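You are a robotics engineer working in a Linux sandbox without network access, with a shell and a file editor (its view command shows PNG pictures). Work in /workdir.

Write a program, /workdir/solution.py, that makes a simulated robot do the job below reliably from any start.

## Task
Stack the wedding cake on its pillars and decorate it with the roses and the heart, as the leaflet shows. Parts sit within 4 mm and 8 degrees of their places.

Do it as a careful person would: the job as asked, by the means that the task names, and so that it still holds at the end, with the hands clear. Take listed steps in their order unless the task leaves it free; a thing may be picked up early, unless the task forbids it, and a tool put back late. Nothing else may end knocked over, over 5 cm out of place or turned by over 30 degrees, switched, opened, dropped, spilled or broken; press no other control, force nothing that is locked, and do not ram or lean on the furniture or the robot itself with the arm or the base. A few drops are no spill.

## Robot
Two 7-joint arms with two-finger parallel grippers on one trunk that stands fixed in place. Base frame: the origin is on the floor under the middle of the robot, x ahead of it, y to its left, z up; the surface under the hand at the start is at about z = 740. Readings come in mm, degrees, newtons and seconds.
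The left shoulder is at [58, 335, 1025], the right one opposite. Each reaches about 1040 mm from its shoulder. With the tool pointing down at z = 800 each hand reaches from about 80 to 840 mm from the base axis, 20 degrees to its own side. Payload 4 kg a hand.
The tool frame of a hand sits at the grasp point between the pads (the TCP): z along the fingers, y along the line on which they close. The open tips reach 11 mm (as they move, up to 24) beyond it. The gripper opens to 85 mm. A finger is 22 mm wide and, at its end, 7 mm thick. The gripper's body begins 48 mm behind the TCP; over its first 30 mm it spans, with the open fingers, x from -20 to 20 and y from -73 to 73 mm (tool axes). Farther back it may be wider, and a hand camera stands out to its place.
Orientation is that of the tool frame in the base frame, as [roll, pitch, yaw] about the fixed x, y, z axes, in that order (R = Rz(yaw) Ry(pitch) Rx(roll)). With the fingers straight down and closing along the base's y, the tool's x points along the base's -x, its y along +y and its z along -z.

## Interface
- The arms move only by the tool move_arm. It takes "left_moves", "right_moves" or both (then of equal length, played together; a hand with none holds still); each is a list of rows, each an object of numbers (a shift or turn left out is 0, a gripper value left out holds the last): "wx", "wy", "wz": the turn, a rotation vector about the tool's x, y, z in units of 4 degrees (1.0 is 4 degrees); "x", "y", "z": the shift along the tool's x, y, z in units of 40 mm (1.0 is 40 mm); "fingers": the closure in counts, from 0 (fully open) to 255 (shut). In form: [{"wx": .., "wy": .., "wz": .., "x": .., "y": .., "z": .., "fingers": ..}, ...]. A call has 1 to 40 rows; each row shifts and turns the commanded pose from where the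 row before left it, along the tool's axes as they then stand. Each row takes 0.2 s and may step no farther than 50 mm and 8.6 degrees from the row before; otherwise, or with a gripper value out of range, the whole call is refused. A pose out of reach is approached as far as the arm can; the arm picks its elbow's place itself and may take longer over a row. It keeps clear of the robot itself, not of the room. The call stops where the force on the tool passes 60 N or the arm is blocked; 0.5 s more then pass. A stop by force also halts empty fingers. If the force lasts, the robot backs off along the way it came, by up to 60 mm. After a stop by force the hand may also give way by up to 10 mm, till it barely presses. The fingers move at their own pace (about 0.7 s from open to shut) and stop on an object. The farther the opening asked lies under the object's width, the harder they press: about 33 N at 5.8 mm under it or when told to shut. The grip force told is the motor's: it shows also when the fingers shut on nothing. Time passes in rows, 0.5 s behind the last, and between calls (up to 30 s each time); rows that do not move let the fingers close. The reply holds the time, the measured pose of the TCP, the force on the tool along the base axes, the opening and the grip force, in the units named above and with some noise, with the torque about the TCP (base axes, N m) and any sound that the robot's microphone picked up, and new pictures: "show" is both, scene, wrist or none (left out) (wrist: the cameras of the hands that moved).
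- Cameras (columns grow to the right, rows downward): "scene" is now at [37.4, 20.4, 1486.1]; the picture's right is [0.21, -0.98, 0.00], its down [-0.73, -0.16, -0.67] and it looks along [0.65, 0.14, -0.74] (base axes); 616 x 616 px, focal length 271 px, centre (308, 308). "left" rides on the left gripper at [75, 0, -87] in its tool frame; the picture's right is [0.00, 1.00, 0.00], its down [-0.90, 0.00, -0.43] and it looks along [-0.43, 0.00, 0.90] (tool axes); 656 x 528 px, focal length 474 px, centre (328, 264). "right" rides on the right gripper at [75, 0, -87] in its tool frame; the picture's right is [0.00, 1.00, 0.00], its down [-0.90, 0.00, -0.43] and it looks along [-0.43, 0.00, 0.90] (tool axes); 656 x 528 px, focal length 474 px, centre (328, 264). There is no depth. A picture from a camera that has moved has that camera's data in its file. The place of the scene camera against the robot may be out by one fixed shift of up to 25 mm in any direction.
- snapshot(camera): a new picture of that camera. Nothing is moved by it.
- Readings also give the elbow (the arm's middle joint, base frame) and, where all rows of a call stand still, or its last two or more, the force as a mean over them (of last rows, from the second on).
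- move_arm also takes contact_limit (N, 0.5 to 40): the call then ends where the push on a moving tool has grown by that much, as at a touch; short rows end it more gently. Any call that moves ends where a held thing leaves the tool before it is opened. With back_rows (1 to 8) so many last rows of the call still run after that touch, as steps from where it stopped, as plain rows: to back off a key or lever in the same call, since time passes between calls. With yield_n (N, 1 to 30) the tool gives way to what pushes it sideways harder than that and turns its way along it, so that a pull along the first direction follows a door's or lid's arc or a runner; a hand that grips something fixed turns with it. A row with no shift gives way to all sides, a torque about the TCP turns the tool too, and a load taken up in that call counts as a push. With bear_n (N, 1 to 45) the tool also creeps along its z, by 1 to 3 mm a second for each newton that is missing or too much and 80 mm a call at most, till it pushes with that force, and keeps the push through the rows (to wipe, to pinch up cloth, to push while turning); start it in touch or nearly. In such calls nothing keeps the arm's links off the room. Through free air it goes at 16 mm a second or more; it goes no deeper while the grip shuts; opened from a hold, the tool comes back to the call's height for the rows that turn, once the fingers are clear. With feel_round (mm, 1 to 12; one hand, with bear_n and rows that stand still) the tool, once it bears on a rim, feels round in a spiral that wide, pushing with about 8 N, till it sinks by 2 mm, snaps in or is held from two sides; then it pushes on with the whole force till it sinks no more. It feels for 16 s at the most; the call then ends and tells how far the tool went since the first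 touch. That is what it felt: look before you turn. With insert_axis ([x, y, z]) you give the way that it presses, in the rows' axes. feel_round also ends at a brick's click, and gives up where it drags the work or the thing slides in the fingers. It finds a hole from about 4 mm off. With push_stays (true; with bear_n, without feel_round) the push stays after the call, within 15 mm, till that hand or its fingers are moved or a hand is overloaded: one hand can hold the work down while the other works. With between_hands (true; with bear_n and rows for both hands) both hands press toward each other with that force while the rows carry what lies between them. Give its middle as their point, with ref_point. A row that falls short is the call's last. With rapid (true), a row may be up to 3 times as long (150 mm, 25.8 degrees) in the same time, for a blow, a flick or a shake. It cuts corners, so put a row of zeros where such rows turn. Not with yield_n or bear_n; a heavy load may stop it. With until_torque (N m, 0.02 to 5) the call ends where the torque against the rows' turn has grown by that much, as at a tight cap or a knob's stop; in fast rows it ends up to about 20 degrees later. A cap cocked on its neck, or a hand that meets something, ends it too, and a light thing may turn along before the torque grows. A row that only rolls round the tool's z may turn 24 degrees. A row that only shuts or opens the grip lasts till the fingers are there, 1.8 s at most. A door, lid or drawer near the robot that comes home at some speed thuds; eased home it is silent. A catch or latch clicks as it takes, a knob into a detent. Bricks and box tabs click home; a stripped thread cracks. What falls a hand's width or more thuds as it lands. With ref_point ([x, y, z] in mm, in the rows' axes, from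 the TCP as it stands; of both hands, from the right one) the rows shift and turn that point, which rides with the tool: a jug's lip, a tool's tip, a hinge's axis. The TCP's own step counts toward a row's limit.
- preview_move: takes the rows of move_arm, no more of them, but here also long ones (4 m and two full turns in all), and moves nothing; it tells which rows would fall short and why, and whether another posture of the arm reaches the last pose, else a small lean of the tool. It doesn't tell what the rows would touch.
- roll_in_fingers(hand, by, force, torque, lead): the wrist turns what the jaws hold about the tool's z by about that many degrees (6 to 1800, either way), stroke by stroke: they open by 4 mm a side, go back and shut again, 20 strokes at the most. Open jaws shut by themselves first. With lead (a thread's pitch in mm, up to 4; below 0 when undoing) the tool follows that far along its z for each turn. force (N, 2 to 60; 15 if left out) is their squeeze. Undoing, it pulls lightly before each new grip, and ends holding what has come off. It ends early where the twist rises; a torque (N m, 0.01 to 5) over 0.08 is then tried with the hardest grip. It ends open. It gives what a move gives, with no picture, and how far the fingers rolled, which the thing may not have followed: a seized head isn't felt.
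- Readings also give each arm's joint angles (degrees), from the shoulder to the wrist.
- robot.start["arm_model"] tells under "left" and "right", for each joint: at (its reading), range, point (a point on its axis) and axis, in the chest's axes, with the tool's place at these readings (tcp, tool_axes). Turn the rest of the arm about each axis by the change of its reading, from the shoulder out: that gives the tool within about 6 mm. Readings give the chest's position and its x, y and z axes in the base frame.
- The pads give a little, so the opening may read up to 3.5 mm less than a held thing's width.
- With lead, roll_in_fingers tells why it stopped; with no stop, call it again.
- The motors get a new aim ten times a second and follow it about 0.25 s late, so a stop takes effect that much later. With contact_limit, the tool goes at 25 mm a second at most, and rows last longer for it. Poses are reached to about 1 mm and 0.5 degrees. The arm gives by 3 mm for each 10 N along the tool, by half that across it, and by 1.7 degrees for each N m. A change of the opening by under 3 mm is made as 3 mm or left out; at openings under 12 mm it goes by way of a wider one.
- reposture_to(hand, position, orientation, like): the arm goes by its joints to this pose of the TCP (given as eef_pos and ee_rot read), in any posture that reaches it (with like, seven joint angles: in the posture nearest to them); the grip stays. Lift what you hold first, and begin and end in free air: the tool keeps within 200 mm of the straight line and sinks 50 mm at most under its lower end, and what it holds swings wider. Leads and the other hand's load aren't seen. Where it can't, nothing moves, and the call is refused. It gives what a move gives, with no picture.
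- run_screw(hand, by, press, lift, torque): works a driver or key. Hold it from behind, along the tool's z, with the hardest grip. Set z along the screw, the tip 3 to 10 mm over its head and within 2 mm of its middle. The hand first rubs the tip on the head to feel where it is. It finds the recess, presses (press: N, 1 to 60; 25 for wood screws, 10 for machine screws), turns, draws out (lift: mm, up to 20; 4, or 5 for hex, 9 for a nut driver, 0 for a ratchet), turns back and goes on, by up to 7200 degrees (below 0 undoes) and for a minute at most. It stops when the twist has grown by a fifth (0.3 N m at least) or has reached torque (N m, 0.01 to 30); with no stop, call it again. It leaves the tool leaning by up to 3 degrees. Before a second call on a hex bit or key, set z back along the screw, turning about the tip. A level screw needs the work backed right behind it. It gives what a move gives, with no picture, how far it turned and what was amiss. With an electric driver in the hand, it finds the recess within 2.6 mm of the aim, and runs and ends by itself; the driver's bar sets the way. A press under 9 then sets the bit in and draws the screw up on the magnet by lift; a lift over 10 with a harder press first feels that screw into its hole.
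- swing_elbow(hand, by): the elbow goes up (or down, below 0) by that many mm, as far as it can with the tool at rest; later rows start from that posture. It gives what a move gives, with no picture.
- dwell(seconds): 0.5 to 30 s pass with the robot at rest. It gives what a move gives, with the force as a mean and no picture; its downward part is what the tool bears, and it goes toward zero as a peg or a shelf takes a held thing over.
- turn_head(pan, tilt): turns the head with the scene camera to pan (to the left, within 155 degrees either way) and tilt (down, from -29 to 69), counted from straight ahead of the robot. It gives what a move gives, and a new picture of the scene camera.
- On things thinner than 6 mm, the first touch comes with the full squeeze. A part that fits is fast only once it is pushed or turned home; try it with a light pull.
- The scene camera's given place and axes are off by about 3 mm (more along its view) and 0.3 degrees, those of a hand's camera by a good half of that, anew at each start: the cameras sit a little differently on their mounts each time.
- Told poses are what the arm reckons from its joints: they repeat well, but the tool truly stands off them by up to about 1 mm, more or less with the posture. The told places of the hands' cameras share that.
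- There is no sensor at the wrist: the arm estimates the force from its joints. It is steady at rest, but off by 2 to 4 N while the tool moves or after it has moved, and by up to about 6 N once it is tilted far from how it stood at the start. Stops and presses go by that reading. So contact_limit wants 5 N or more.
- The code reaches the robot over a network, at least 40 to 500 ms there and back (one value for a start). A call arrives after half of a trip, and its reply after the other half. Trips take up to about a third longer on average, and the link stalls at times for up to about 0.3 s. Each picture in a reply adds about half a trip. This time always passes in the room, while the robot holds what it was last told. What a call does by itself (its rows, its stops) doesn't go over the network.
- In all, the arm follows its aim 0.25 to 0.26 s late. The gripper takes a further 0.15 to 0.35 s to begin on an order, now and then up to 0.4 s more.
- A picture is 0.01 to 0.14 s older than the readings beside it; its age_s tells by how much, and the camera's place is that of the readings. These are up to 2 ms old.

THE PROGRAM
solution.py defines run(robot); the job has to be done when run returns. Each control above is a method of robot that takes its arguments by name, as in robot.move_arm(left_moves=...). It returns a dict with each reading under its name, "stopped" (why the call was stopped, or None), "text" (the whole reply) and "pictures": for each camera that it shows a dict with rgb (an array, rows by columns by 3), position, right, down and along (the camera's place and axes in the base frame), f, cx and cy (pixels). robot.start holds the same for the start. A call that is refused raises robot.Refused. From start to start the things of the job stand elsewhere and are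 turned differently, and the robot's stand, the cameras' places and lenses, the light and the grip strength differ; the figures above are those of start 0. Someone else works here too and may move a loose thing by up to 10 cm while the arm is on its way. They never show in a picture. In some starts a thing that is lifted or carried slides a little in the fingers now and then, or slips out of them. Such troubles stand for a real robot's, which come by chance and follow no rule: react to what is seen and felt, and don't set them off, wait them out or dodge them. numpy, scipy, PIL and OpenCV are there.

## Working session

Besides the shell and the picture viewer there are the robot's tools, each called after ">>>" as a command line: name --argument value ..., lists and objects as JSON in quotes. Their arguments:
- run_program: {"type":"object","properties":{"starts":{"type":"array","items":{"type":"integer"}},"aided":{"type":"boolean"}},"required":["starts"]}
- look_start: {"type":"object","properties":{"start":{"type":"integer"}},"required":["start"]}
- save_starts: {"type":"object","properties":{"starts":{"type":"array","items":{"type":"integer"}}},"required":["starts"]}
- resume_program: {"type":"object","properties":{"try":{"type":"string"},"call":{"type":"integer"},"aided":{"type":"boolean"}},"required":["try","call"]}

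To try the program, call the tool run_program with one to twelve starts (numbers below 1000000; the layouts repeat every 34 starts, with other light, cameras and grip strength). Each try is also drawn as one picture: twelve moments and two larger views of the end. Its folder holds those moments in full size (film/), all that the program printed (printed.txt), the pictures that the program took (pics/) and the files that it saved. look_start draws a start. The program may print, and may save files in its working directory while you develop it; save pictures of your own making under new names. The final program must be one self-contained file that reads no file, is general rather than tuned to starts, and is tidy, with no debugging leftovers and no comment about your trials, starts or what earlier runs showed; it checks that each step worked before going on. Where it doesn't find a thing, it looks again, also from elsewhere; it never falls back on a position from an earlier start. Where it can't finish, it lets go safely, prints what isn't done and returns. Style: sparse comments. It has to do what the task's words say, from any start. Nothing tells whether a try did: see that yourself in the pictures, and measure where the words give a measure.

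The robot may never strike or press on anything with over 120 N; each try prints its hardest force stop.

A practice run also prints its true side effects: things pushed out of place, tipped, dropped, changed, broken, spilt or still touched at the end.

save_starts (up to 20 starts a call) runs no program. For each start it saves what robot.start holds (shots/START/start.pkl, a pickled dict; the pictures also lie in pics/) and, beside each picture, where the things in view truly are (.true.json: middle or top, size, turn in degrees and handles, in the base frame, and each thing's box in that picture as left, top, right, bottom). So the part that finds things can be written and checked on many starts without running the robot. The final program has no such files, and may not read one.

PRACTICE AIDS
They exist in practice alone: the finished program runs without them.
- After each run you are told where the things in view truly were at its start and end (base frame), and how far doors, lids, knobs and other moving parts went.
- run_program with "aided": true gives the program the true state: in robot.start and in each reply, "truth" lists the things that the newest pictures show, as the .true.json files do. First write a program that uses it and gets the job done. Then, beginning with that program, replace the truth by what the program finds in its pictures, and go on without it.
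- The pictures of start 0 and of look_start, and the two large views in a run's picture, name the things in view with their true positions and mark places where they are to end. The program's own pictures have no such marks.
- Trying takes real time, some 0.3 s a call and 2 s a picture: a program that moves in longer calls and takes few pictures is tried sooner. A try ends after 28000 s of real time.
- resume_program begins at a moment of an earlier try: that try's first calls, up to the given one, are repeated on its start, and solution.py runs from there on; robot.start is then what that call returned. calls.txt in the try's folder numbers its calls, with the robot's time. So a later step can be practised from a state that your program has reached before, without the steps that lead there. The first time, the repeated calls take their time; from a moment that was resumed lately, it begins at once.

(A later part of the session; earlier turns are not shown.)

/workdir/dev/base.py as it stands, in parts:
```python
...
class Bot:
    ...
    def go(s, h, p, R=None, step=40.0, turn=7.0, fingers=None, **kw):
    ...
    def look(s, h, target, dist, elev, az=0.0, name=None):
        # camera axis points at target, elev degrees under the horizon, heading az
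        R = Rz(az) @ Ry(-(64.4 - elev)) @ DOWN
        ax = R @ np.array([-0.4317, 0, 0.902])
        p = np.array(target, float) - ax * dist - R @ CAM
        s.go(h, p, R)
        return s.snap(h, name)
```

>>> run_program --starts '[0]' --aided true

```text
start 0: the program ran to its end; ended at 13 s after 9 calls; force stops 0; side effects: none; picture: runs/003_start0/film.png
truly, at the start (base frame, mm): bottom cake tier middle [667.0, 182.0, 781.0], turned -91.0 degrees; middle cake tier middle [586.0, 409.0, 773.0], turned -91.0 degrees; small cake tier middle [745.0, 425.0, 769.0], turned -95.0 degrees; long pillar middle [724.0, -12.0, 802.0], turned -93.0 degrees; short pillar middle [672.0, -10.0, 796.0], turned -93.0 degrees; sugar rose middle [568.0, -5.0, 781.0], turned -93.0 degrees; long pillar middle [722.0, -62.0, 802.0], turned -93.0 degrees; short pillar middle [670.0, -60.0, 796.0], turned -93.0 degrees; sugar rose middle [566.0, -55.0, 781.0], turned -93.0 degrees; long pillar middle [719.0, -112.0, 802.0], turned -93.0 degrees; short pillar middle [667.0, -110.0, 796.0], turned -93.0 degrees; sugar rose middle [563.0, -105.0, 781.0], turned -93.0 degrees; long pillar middle [717.0, -162.0, 802.0], turned -93.0 degrees; short pillar middle [665.0, -160.0, 796.0], turned -93.0 degrees; sugar rose middle [561.0, -155.0, 781.0], turned -93.0 degrees; large sugar rose middle [619.0, -33.0, 783.0], turned -93.0 degrees
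truly, at the end (base frame, mm): bottom cake tier middle [667.0, 182.0, 781.0], turned -91.0 degrees; middle cake tier middle [586.0, 409.0, 773.0], turned -91.0 degrees; small cake tier middle [745.0, 425.0, 769.0], turned -95.0 degrees; long pillar middle [724.0, -12.0, 802.0], turned -93.0 degrees; short pillar middle [672.0, -10.0, 796.0], turned -93.0 degrees; sugar rose middle [568.0, -5.0, 781.0], turned -93.0 degrees; long pillar middle [722.0, -62.0, 802.0], turned -93.0 degrees; short pillar middle [670.0, -60.0, 796.0], turned -93.0 degrees; sugar rose middle [566.0, -55.0, 781.0], turned -93.0 degrees; long pillar middle [719.0, -112.0, 802.0], turned -93.0 degrees; short pillar middle [667.0, -110.0, 796.0], turned -93.0 degrees; sugar rose middle [563.0, -105.0, 781.0], turned -93.0 degrees; long pillar middle [717.0, -162.0, 802.0], turned -93.0 degrees; short pillar middle [665.0, -160.0, 796.0], turned -93.0 degrees; sugar rose middle [561.0, -155.0, 781.0], turned -93.0 degrees; large sugar rose middle [619.0, -33.0, 783.0], turned -93.0 degrees
', 'centre': [670.0, -60.0, 796.0], 'size': [17.0, 17.0, 77.0], 'yaw': -93.0, 'tilt': 0, 'foot_top_z': [758.0, 835.0]}, {'name': 'sugar rose', 'centre': [566.0, -55.0, 781.0], 'size': [27.0, 27.0, 46.0], 'yaw': -93.0, 'tilt': 0, 'foot_top_z': [758.0, 804.0]}, {'name': 'long pillar', 'centre': [719.0, -112.0, 802.0], 'size': [20.0, 20.0, 105.0], 'yaw': -93.0, 'tilt': 0, 'foot_top_z': [750.0, 855.0]}, {'name': 'short pillar', 'centre': [667.0, -110.0, 796.0], 'size': [17.0, 17.0, 77.0], 'yaw': -93.0, 'tilt': 0, 'foot_top_z': [758.0, 835.0]}, {'name': 'sugar rose', 'centre': [563.0, -105.0, 781.0], 'size': [27.0, 27.0, 46.0], 'yaw': -93.0, 'tilt': 0, 'foot_top_z': [758.0, 804.0]}, {'name': 'long pillar', 'centre':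 [717.0, -162.0, 802.0], 'size': [20.0, 20.0, 105.0], 'yaw': -93.0, 'tilt': 0, 'foot_top_z': [750.0, 855.0]}, {'name': 'short pillar', 'centre': [665.0, -160.0, 796.0], 'size': [17.0, 17.0, 77.0], 'yaw': -93.0, 'tilt': 0, 'foot_top_z': [758.0, 835.0]}, {'name': 'sugar rose', 'centre': [561.0, -155.0, 781.0], 'size': [27.0, 27.0, 46.0], 'yaw': -93.0, 'tilt': 0, 'foot_top_z': [758.0, 804.0]}, {'name': 'large sugar rose', 'centre': [619.0, -33.0, 783.0], 'size': [35.0, 35.0, 50.0], 'yaw': -93.0, 'tilt': 0, 'foot_top_z': [758.0, 808.0]}]
go left [ 630.7  300.  1009.6] err [0.4 0.  0.2] [ 0.16  0.5  -0.07] F [-0.6, 1.2, 0.3] w 85.3 0.0 None
t: 2.1
left_eef_pos: [631.1, 300.0, 1009.8]
left_ee_rot: [179.8, 38.9, 179.8]
left_force: [-0.6, 1.2, 0.3]
left_moment: [-0.07, -0.12, -0.26]
left_grip_width: 85.3
left_gripper_force: 0.0
left_joint angles: [-29.5, 22.7, -45.5, 106.9, 54.3, 26.0, 128.7]
left_elbow: [194.1, 414.1, 1415.1]
right_eef_pos: [422.4, -181.7, 1100.1]
right_ee_rot: [-180.0, 0.1, -180.0]
right_force: [0.1, 0.0, -0.1]
right_moment: [0.04, 0.0, -0.02]
right_grip_width: 85.3
right_gripper_force: 0.0
right_joint angles: [-18.8, 18.3, -57.0, 83.2, 15.3, 86.6, 142.3]
right_elbow: [178.1, -379.0, 1426.1]
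left joints allow a turn about the tool's z of: [60.0, -360.0]
chest position: [-0.0, 0.0, 1024.9]
chest axes: [[1.0, 0.0, 0.0], [0.0, 1.0, 0.0], [0.0, 0.0, 1.0]]
head pan, tilt: [12.3, 48.0]
go left [739.5 300.  958.8] err [-0.4  0.   1.9] [-0.15 -0.6  -0.13] F [-1.9, 2.3, 0.2] w 85.3 0.0 None
go right [602.8 -80.  937.5] err [0.1 0.1 0.8] [ 0.1 -0.1  0. ] F [-0.4, 0.4, 0.0] w 85.3 0.1 None
go right [535.1 -80.  900.2] err [-0.4 -0.4 -0. ] [0.09 0.1  0.05] F [1.3, -0.7, 0.2] w 85.3 0.1 None
dict_keys(['stopped', 'text', 'taken', 'truth', 'pictures'])
```

```bash
cd /workdir; ls -R runs/003_start0; cat runs/003_start0/calls.txt; cd runs/003_start0; python3 -c "
import cv2
for n in ['leaf0','leaf1','rack0','rack1']:
    import glob
    f=glob.glob('**/'+n+'.png',recursive=True)[0]
    i=cv2.imread(f)[::-1,::-1]
    cv2.imwrite('/tmp/'+n+'.png',cv2.resize(i,None,fx=2,fy=2,interpolation=cv2.INTER_CUBIC))
"
```

```text
runs/003_start0:
calls.txt
film
film.png
leaf0.pkl
leaf0.png
leaf1.pkl
leaf1.png
pics
printed.txt
rack0.pkl
rack0.png
rack1.pkl
rack1.png
solution.py

runs/003_start0/film:
00_0s.png
01_0s.png
02_5s.png
03_5s.png
04_5s.png
05_11s.png
06_11s.png
07_12s.png
08_12s.png
09_12s.png
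10_13s.png
11_13s.png

runs/003_start0/pics:
000_left.json
000_left.png
000_right.json
000_right.png
000_scene.json
000_scene.png
002_left.json
002_left.png
004_left.json
004_left.png
007_right.json
007_right.png
010_right.json
010_right.png
011_scene.json
011_scene.png
1 2.1 s move_arm
2 2.5 s snapshot
3 4.8 s move_arm
4 5.1 s snapshot
5 8.2 s move_arm
6 8.6 s snapshot
7 11.4 s move_arm
8 11.8 s snapshot
9 12.3 s snapshot
```

View /tmp/leaf1.png

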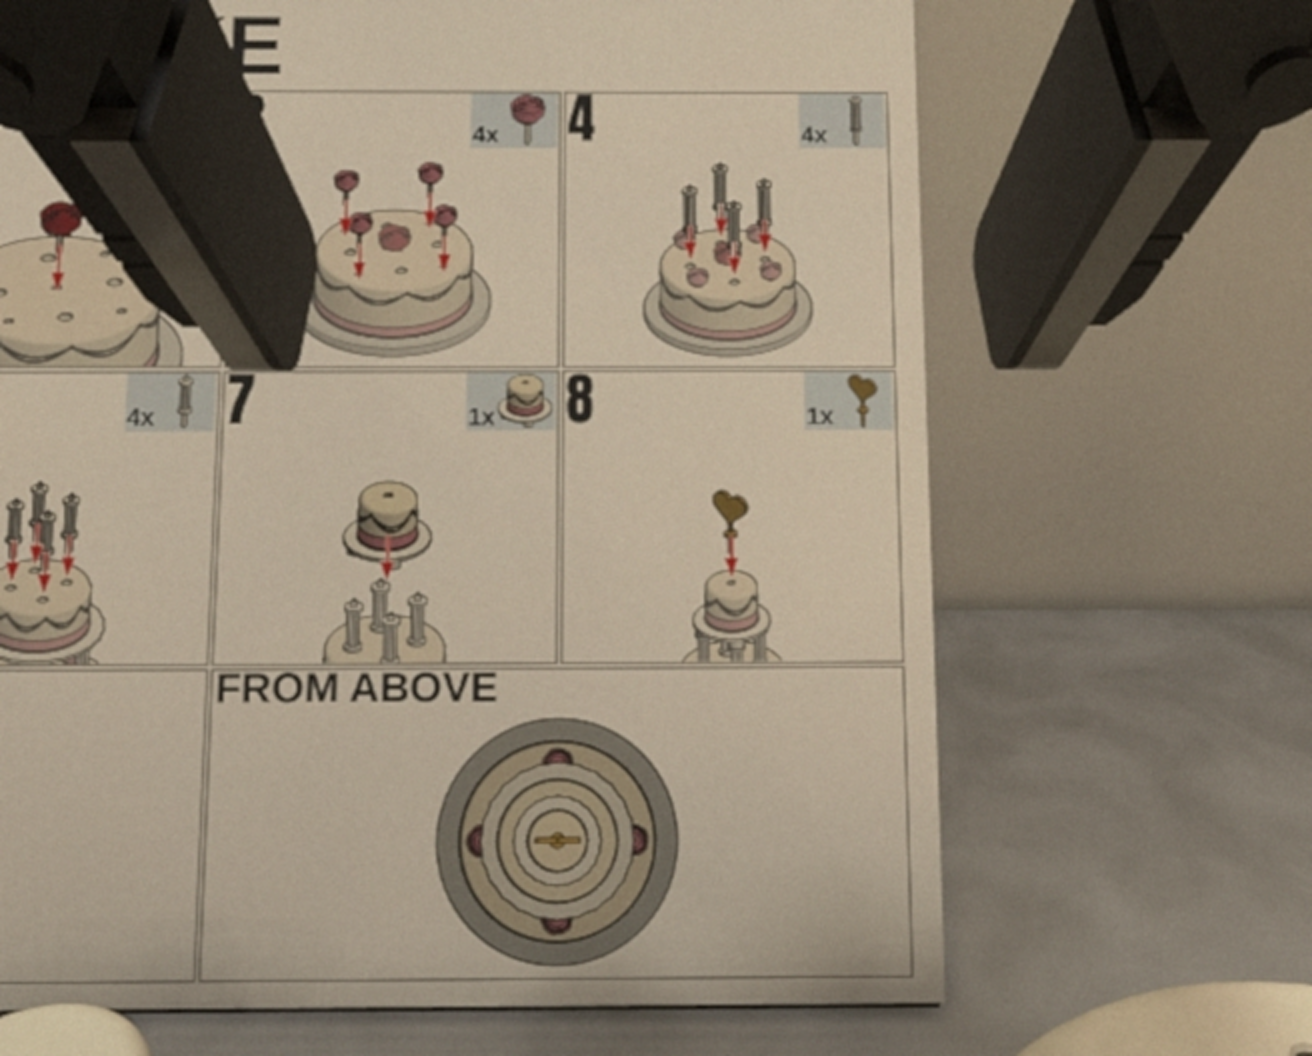

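View /tmp/rack1.png

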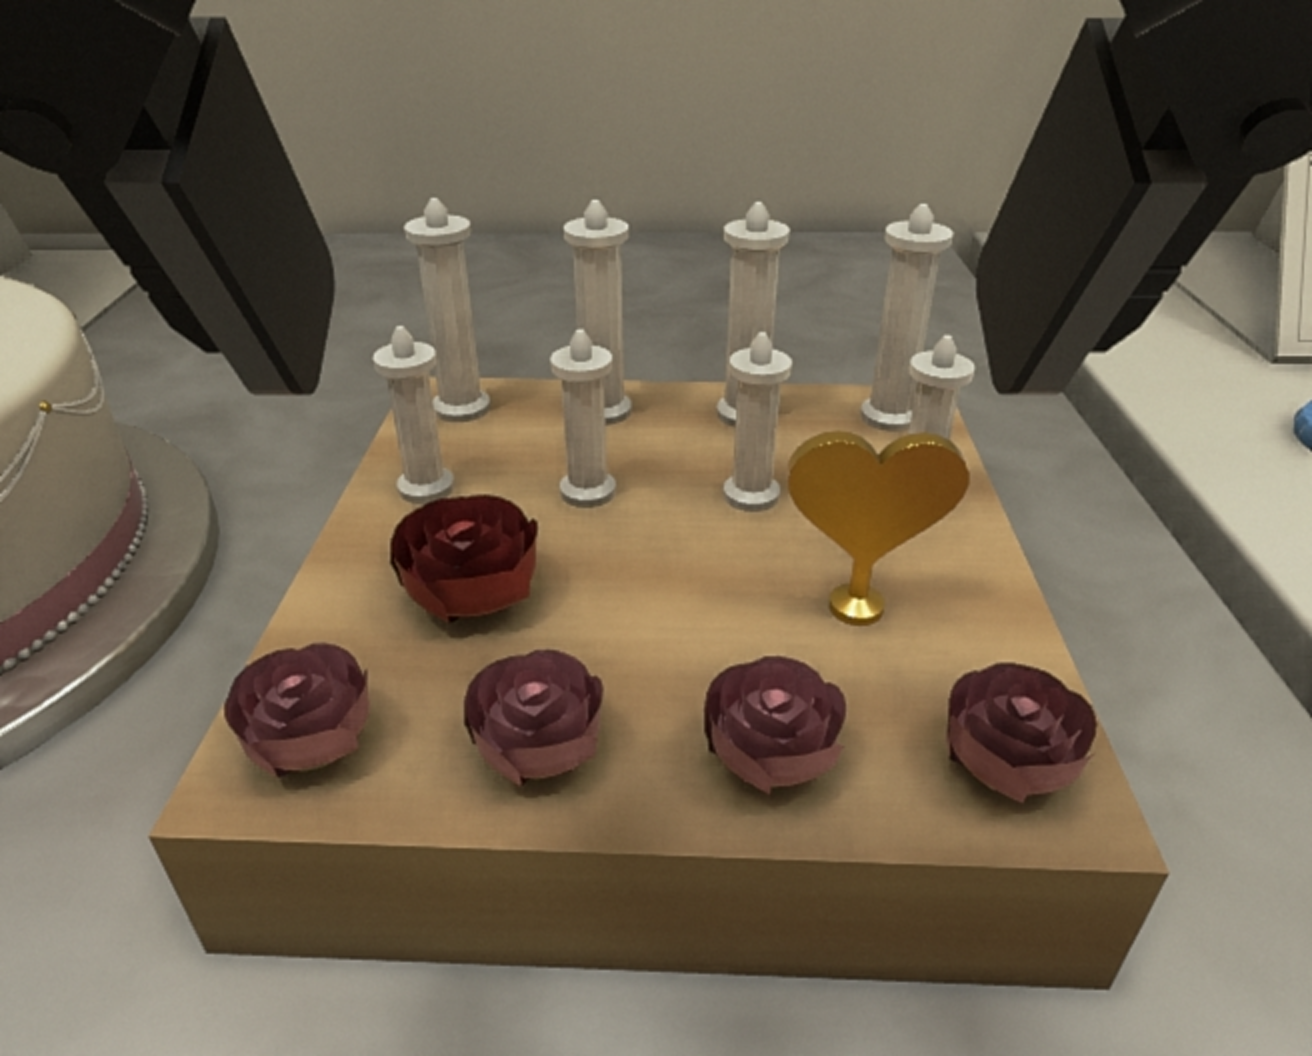

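```bash
cd /workdir; cat dev/base.py > solution.py; cat >> solution.py <<'E'

def run(robot):
    b = Bot(robot)
    b.look('left', [930, 470, 870], 330, 25, name='leaf0')
    b.look('left', [930, 500, 900], 230, 25, name='leaf1')
    b.look('left', [930, 400, 900], 230, 25, name='leaf2')
    b.look('left', [930, 480, 810], 230, 30, name='leaf3')
    b.look('left', [586, 409, 790], 300, 50, name='mid0')
    b.look('left', [586, 409, 770], 300, 20, name='mid1')
    b.look('left', [586, 409, 750], 250, 8, name='mid2')
    b.look('left', [586, 409, 790], 300, 50, name='mid3')
    b.look('left', [745, 425, 780], 230, 55, name='small0')
    b.look('left', [667, 182, 820], 260, 64.4, name='bot0')
    b.look('left', [667, 182, 800], 330, 30, name='bot1')
E
```

```text
(no output)
```

>>> run_program --starts '[0]'

```text
start 0: the program ran to its end; ended at 32 s after 22 calls; force stops 0; side effects: none; picture: runs/004_start0/film.png
truly, at the start (base frame, mm): bottom cake tier middle [667.0, 182.0, 781.0], turned -91.0 degrees; middle cake tier middle [586.0, 409.0, 773.0], turned -91.0 degrees; small cake tier middle [745.0, 425.0, 769.0], turned -95.0 degrees; long pillar middle [724.0, -12.0, 802.0], turned -93.0 degrees; short pillar middle [672.0, -10.0, 796.0], turned -93.0 degrees; sugar rose middle [568.0, -5.0, 781.0], turned -93.0 degrees; long pillar middle [722.0, -62.0, 802.0], turned -93.0 degrees; short pillar middle [670.0, -60.0, 796.0], turned -93.0 degrees; sugar rose middle [566.0, -55.0, 781.0], turned -93.0 degrees; long pillar middle [719.0, -112.0, 802.0], turned -93.0 degrees; short pillar middle [667.0, -110.0, 796.0], turned -93.0 degrees; sugar rose middle [563.0, -105.0, 781.0], turned -93.0 degrees; long pillar middle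 [717.0, -162.0, 802.0], turned -93.0 degrees; short pillar middle [665.0, -160.0, 796.0], turned -93.0 degrees; sugar rose middle [561.0, -155.0, 781.0], turned -93.0 degrees; large sugar rose middle [619.0, -33.0, 783.0], turned -93.0 degrees
truly, at the end (base frame, mm): bottom cake tier middle [667.0, 182.0, 781.0], turned -91.0 degrees; middle cake tier middle [586.0, 409.0, 773.0], turned -91.0 degrees; small cake tier middle [745.0, 425.0, 769.0], turned -95.0 degrees; long pillar middle [724.0, -12.0, 802.0], turned -93.0 degrees; short pillar middle [672.0, -10.0, 796.0], turned -93.0 degrees; sugar rose middle [568.0, -5.0, 781.0], turned -93.0 degrees; long pillar middle [722.0, -62.0, 802.0], turned -93.0 degrees; short pillar middle [670.0, -60.0, 796.0], turned -93.0 degrees; sugar rose middle [566.0, -55.0, 781.0], turned -93.0 degrees; long pillar middle [719.0, -112.0, 802.0], turned -93.0 degrees; short pillar middle [667.0, -110.0, 796.0], turned -93.0 degrees; sugar rose middle [563.0, -105.0, 781.0], turned -93.0 degrees; long pillar middle [717.0, -162.0, 802.0], turned -93.0 degrees; short pillar middle [665.0, -160.0, 796.0], turned -93.0 degrees; sugar rose middle [561.0, -155.0, 781.0], turned -93.0 degrees; large sugar rose middle [619.0, -33.0, 783.0], turned -93.0 degrees
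go left [744.2 470.  990. ] err [-0.2 -0.2  0.2] [ 0.   0.2 -0.2] F [-1.6, 0.6, 1.1] w 85.3 0.0 None
go left [834.8 500.  977.7] err [-0.2  1.1  0.4] [ 0.08 -0.2   0.26] F [-1.8, 1.8, 0.6] w 85.3 0.1 None
go left [834.8 400.  977.7] err [-0.4  1.2  0.5] [-0.08  0.1  -0.06] F [-1.2, 1.8, -0.2] w 85.3 0.0 None
go left [841.9 480.  895.7] err [ 0.7 -1.6  0. ] [ 0.16 -0.3   0.01] F [0.0, 1.8, 0.5] w 85.3 0.0 None
go left [487.5 409.  954.3] err [-0.6  0.5  1.1] [-0.19  0.2   0.15] F [-0.5, 0.4, -0.4] w 85.3 0.1 None
go left [418.6 409.  863. ] err [19.8  0.5 26.2] [-0.08  8.1  -0.06] F [-1.1, 2.0, 1.9] w 85.3 0.1 None
go left [452.4 409.  799.2] err [-12.9   0.4  87.9] [-0.07 20.1  -0.07] F [-2.1, 2.6, 0.8] w 85.3 0.1 None
go left [487.5 409.  954.3] err [-0.3  0.9  0.1] [-0.  0.  0.] F [0.4, 1.2, -1.2] w 85.3 0.1 None
go left [701.4 425.  894.9] err [1.2 0.  0.7] [-0.3  -0.4  -0.35] F [0.1, 0.2, -0.9] w 85.3 0.2 None
go left [629.8 182.  967.5] err [ 1.1 -0.8 -1.4] [0.3 0.4 0.1] F [0.4, -0.7, 0.5] w 85.3 0.1 None
go left [492.3 182.  935.7] err [-0.  -0.2 -0.2] [-0.08 -0.1   0.24] F [-0.2, 3.1, 0.9] w 85.3 0.1 None
```

```bash
cd /workdir; cat > dev/up.py <<'E'
import cv2,sys
for f in sys.argv[1:]:
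    i=cv2.imread(f)[::-1,::-1]
    cv2.imwrite('/tmp/'+f.split('/')[-1],cv2.resize(i,None,fx=1.6,fy=1.6,interpolation=cv2.INTER_CUBIC))
E
python3 dev/up.py runs/004_start0/{leaf,mid,small,bot}*.png
```

```text
(no output)
```

View /tmp/leaf0.png

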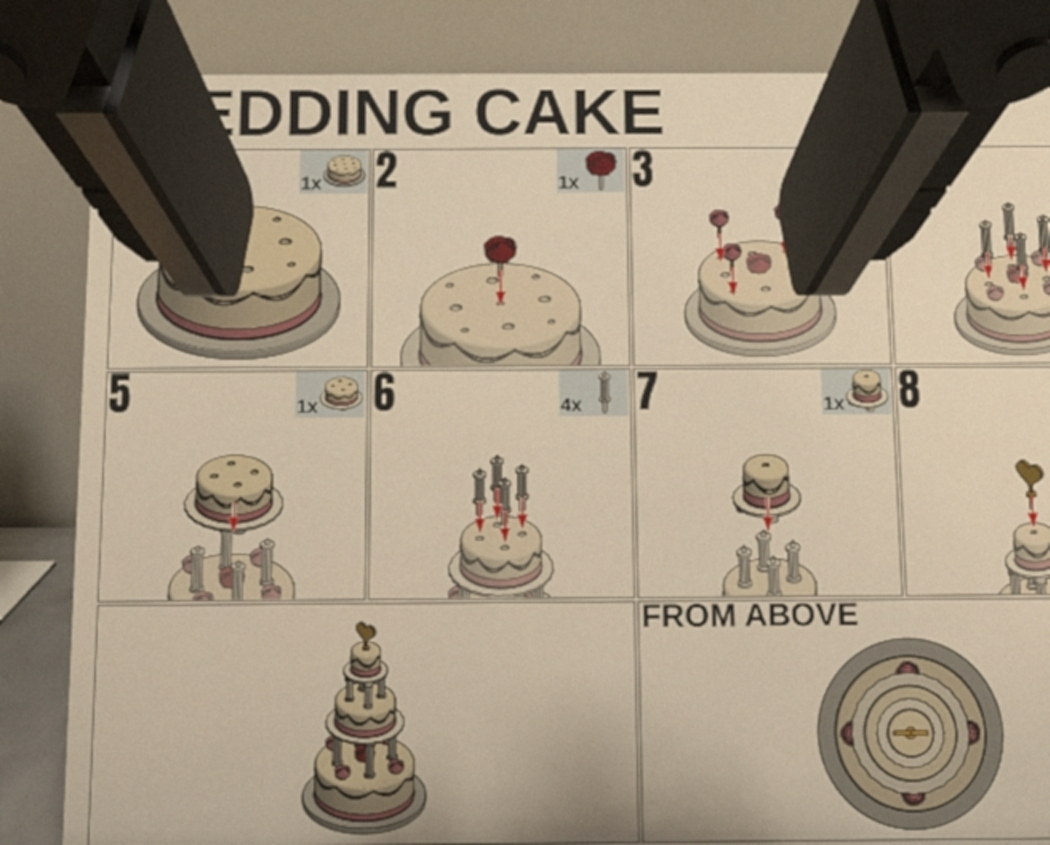

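View /tmp/leaf1.png

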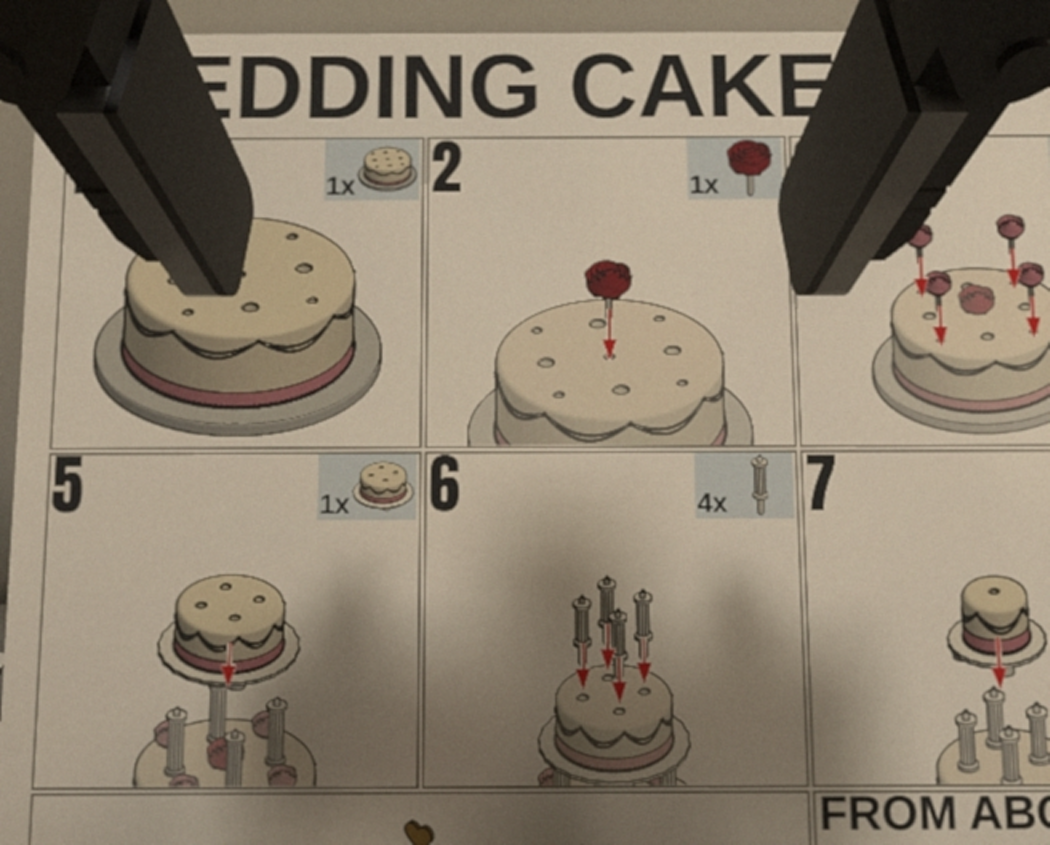

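View /tmp/leaf3.png

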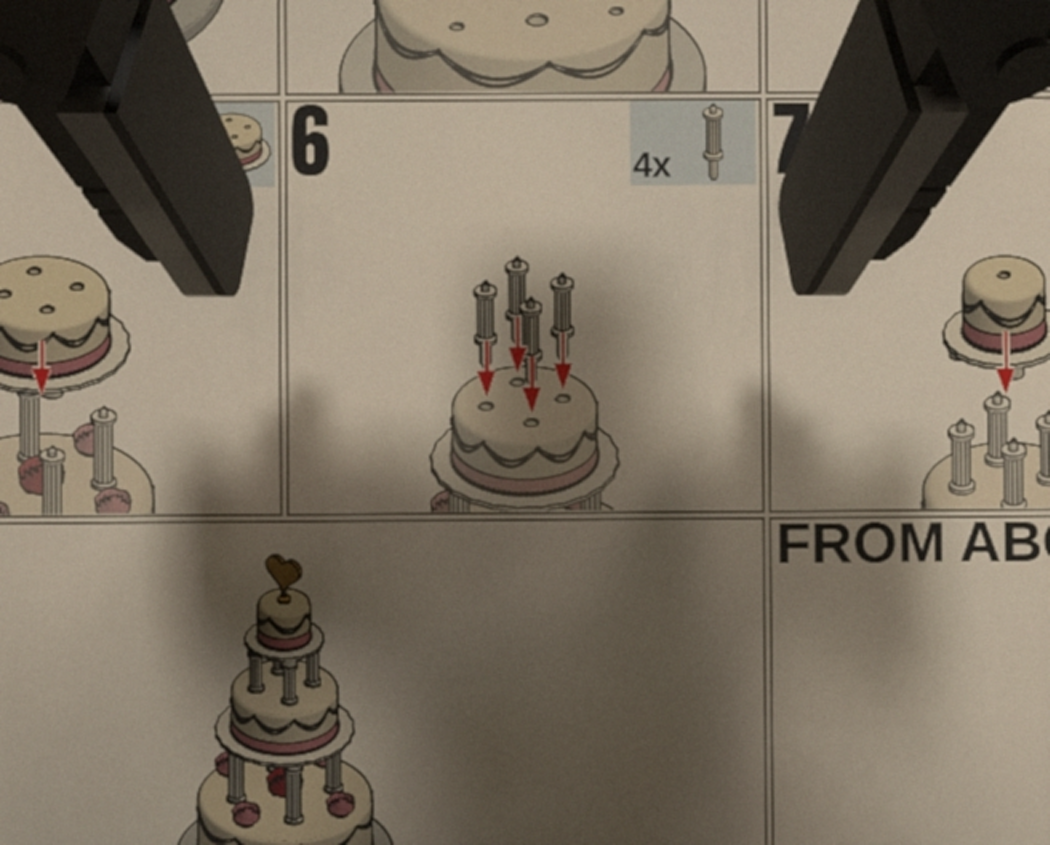

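View /tmp/mid2.png

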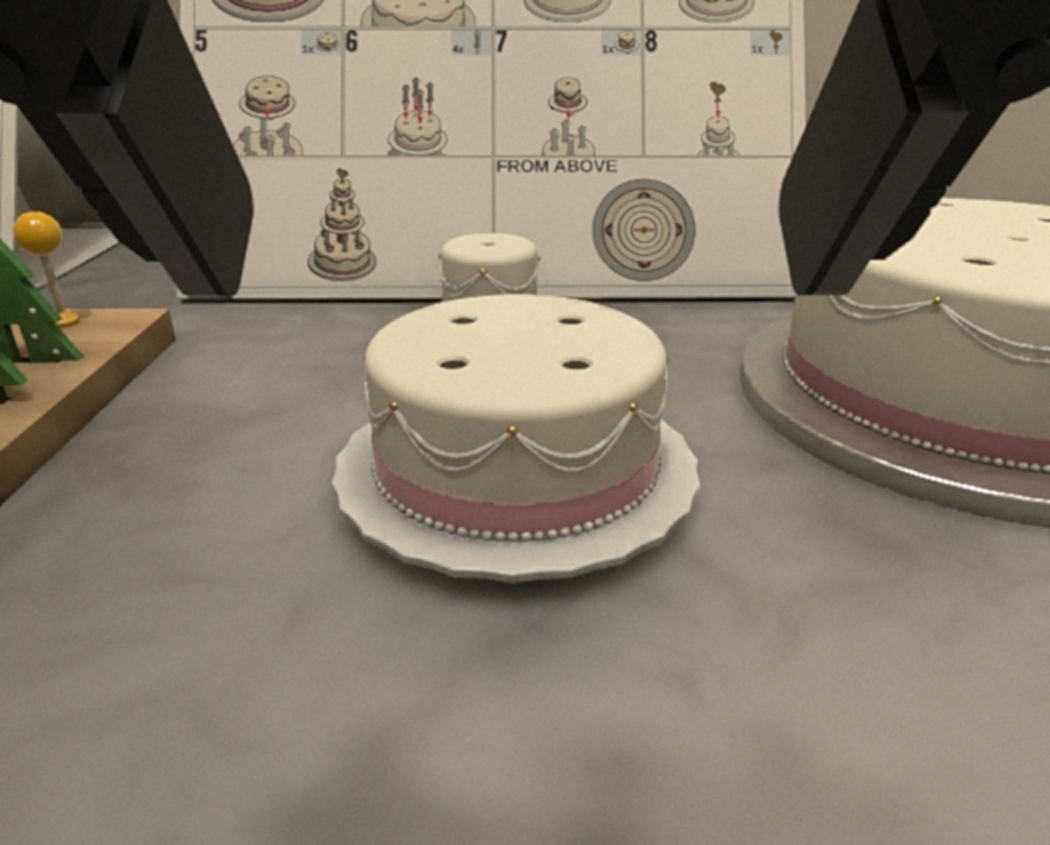

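View /tmp/small0.png

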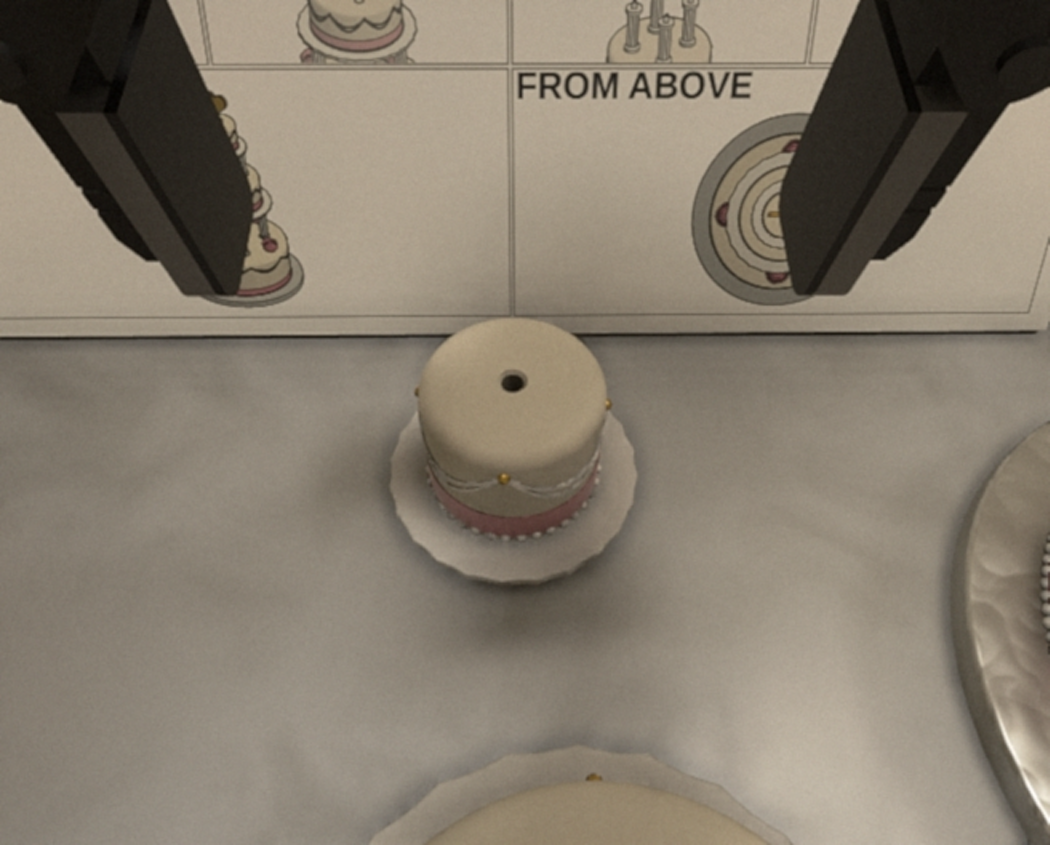

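View /tmp/bot0.png

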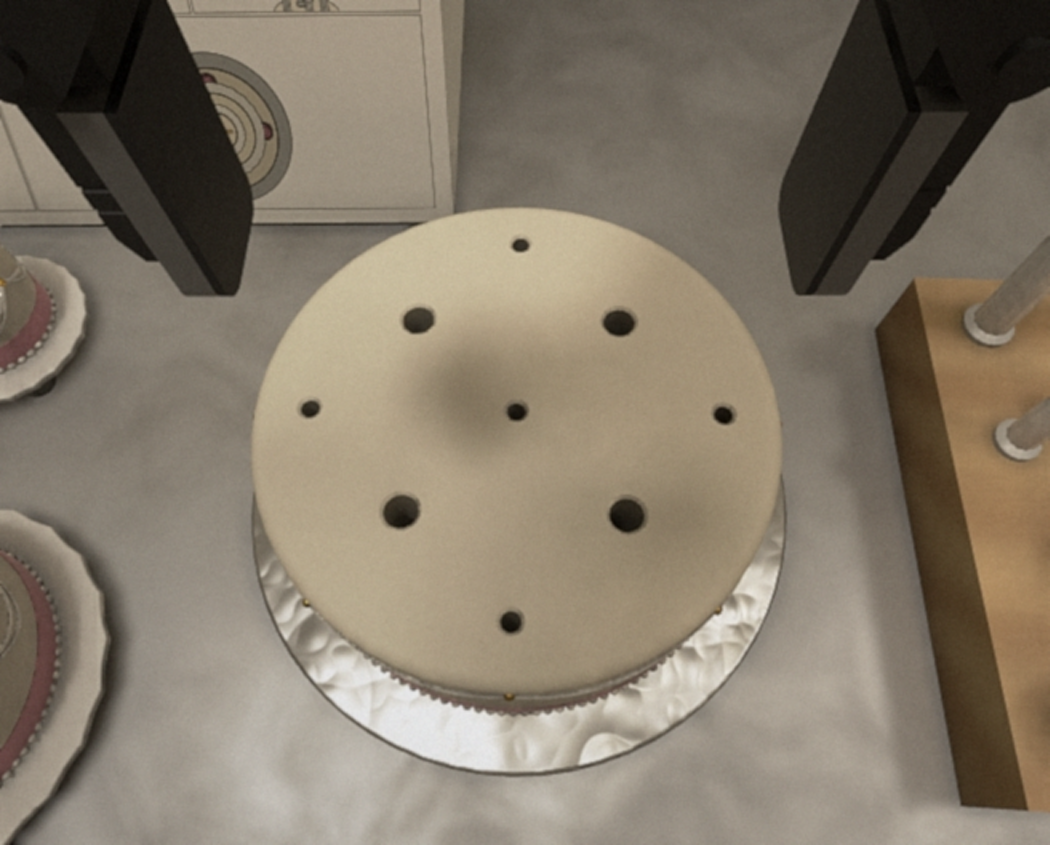

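View /workdir/runs/004_start0/film.png

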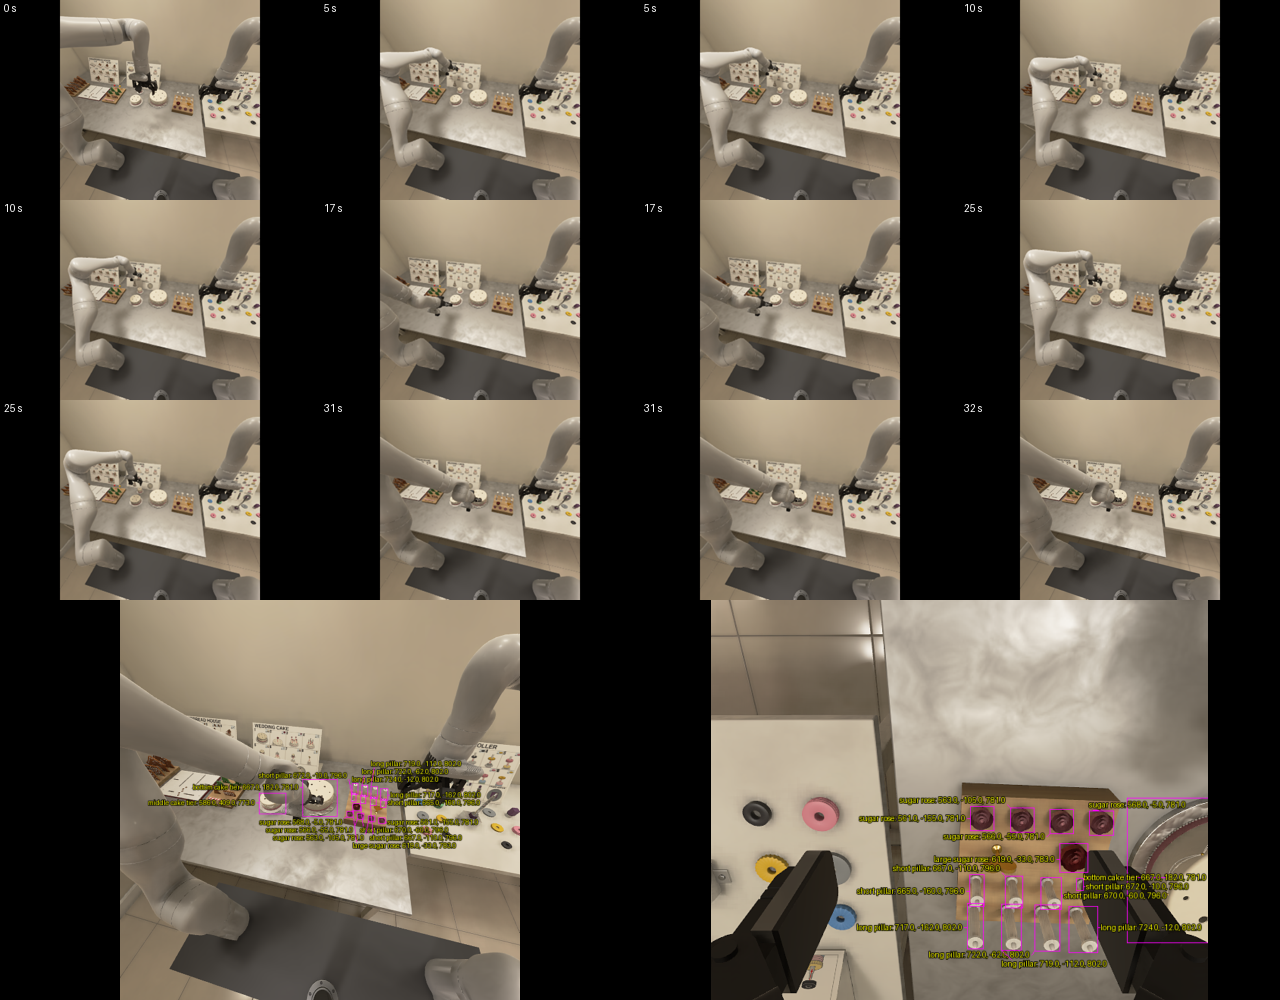

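```bash
cd /workdir; cat dev/base.py > solution.py; cat >> solution.py <<'E'

def run(robot):
    b = Bot(robot)
    b.go('left', [450, 560, 1050])
    b.look('right', [520, 340, 800], 260, 30, az=55, name='a0')
    b.look('right', [586, 409, 775], 270, 3, az=55, name='a1')
    b.look('right', [586, 409, 770], 215, 1, az=55, name='a2')
    b.look('right', [520, 340, 800], 260, 30, az=55)
    b.look('right', [450, 560, 1100], 400, 3, az=80, name='g0')
    b.look('right', [520, -80, 850], 260, 45, az=55)
    b.look('right', [640, -80, 810], 260, 10, az=65, name='r0')
    b.look('right', [640, -80, 810], 260, 30, az=65, name='r1')
    b.look('left', [745, 425, 790], 260, 40, az=-75, name='s0')
E
```

```text
(no output)
```

>>> run_program --starts '[0]'

```text
start 0: the program ran to its end; ended at 31 s after 19 calls; force stops 0; side effects: none; picture: runs/005_start0/film.png
truly, at the start (base frame, mm): bottom cake tier middle [667.0, 182.0, 781.0], turned -91.0 degrees; middle cake tier middle [586.0, 409.0, 773.0], turned -91.0 degrees; small cake tier middle [745.0, 425.0, 769.0], turned -95.0 degrees; long pillar middle [724.0, -12.0, 802.0], turned -93.0 degrees; short pillar middle [672.0, -10.0, 796.0], turned -93.0 degrees; sugar rose middle [568.0, -5.0, 781.0], turned -93.0 degrees; long pillar middle [722.0, -62.0, 802.0], turned -93.0 degrees; short pillar middle [670.0, -60.0, 796.0], turned -93.0 degrees; sugar rose middle [566.0, -55.0, 781.0], turned -93.0 degrees; long pillar middle [719.0, -112.0, 802.0], turned -93.0 degrees; short pillar middle [667.0, -110.0, 796.0], turned -93.0 degrees; sugar rose middle [563.0, -105.0, 781.0], turned -93.0 degrees; long pillar middle [717.0, -162.0, 802.0], turned -93.0 degrees; short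 pillar middle [665.0, -160.0, 796.0], turned -93.0 degrees; sugar rose middle [561.0, -155.0, 781.0], turned -93.0 degrees; large sugar rose middle [619.0, -33.0, 783.0], turned -93.0 degrees
truly, at the end (base frame, mm): bottom cake tier middle [667.0, 182.0, 781.0], turned -91.0 degrees; middle cake tier middle [586.0, 409.0, 773.0], turned -91.0 degrees; small cake tier middle [745.0, 425.0, 769.0], turned -95.0 degrees; long pillar middle [724.0, -12.0, 802.0], turned -93.0 degrees; short pillar middle [672.0, -10.0, 796.0], turned -93.0 degrees; sugar rose middle [568.0, -5.0, 781.0], turned -93.0 degrees; long pillar middle [722.0, -62.0, 802.0], turned -93.0 degrees; short pillar middle [670.0, -60.0, 796.0], turned -93.0 degrees; sugar rose middle [566.0, -55.0, 781.0], turned -93.0 degrees; long pillar middle [719.0, -112.0, 802.0], turned -93.0 degrees; short pillar middle [667.0, -110.0, 796.0], turned -93.0 degrees; sugar rose middle [563.0, -105.0, 781.0], turned -93.0 degrees; long pillar middle [717.0, -162.0, 802.0], turned -93.0 degrees; short pillar middle [665.0, -160.0, 796.0], turned -93.0 degrees; sugar rose middle [561.0, -155.0, 781.0], turned -93.0 degrees; large sugar rose middle [619.0, -33.0, 783.0], turned -93.0 degrees
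go left [ 450  560 1050] err [0.6 0.2 0.7] [-0.3 -0.1 -0. ] F [0.0, -0.4, 1.1] w 85.3 0.0 None
go right [454.6 246.6 900.7] err [0.5 0.6 0.5] [ 0.13  0.01 -0.04] F [-0.2, -1.2, 1.7] w 85.3 0.0 None
go right [495.8 280.1 813.4] err [-0.5 -1.  -0.5] [-0.16  0.29 -0.04] F [0.5, -0.5, 2.5] w 85.3 0.1 None
go right [526.6 324.1 801.9] err [-0.2  0.9 -0.4] [-0.08 -0.11 -0.07] F [0.2, -1.5, 1.6] w 85.3 0.1 None
go right [454.6 246.6 900.7] err [ 0.  -1.1  1.1] [ 0.28 -0.3   0.04] F [0.9, -0.6, 1.2] w 85.3 0.1 None
go right [ 400.1  277.2 1145.3] err [0.1 0.8 0.1] [ 0.02  0.09 -0.22] F [0.5, -1.0, 2.7] w 85.3 0.0 None
go right [ 471.7 -148.9  976.8] err [3.  0.8 0.8] [-0.11  0.19  0.43] F [0.1, 0.4, 0.9] w 85.3 0.0 None
go right [ 580.1 -208.4  865.6] err [ 0.4 -1.   0.3] [-0.19 -0.17  0.27] F [-1.1, -0.3, 1.7] w 85.3 0.0 None
go right [ 591.8 -183.4  910.7] err [-0.2 -0.  -0.2] [ 0.2   0.18 -0.53] F [-0.3, -0.3, 2.1] w 85.3 0.0 None
go left [720.4 516.6 909. ] err [-192.9   29.5  100. ] [11.12 14.75 52.7 ] F [0.1, 1.5, 0.1] w 85.3 0.1 None
```

```bash
cd /workdir; python3 dev/up.py runs/005_start0/{a2,g0,r0}.png; tail -3 runs/005_start0/calls.txt
```

```text
17 28.5 s snapshot
18 30.6 s move_arm
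19 30.9 s snapshot
```

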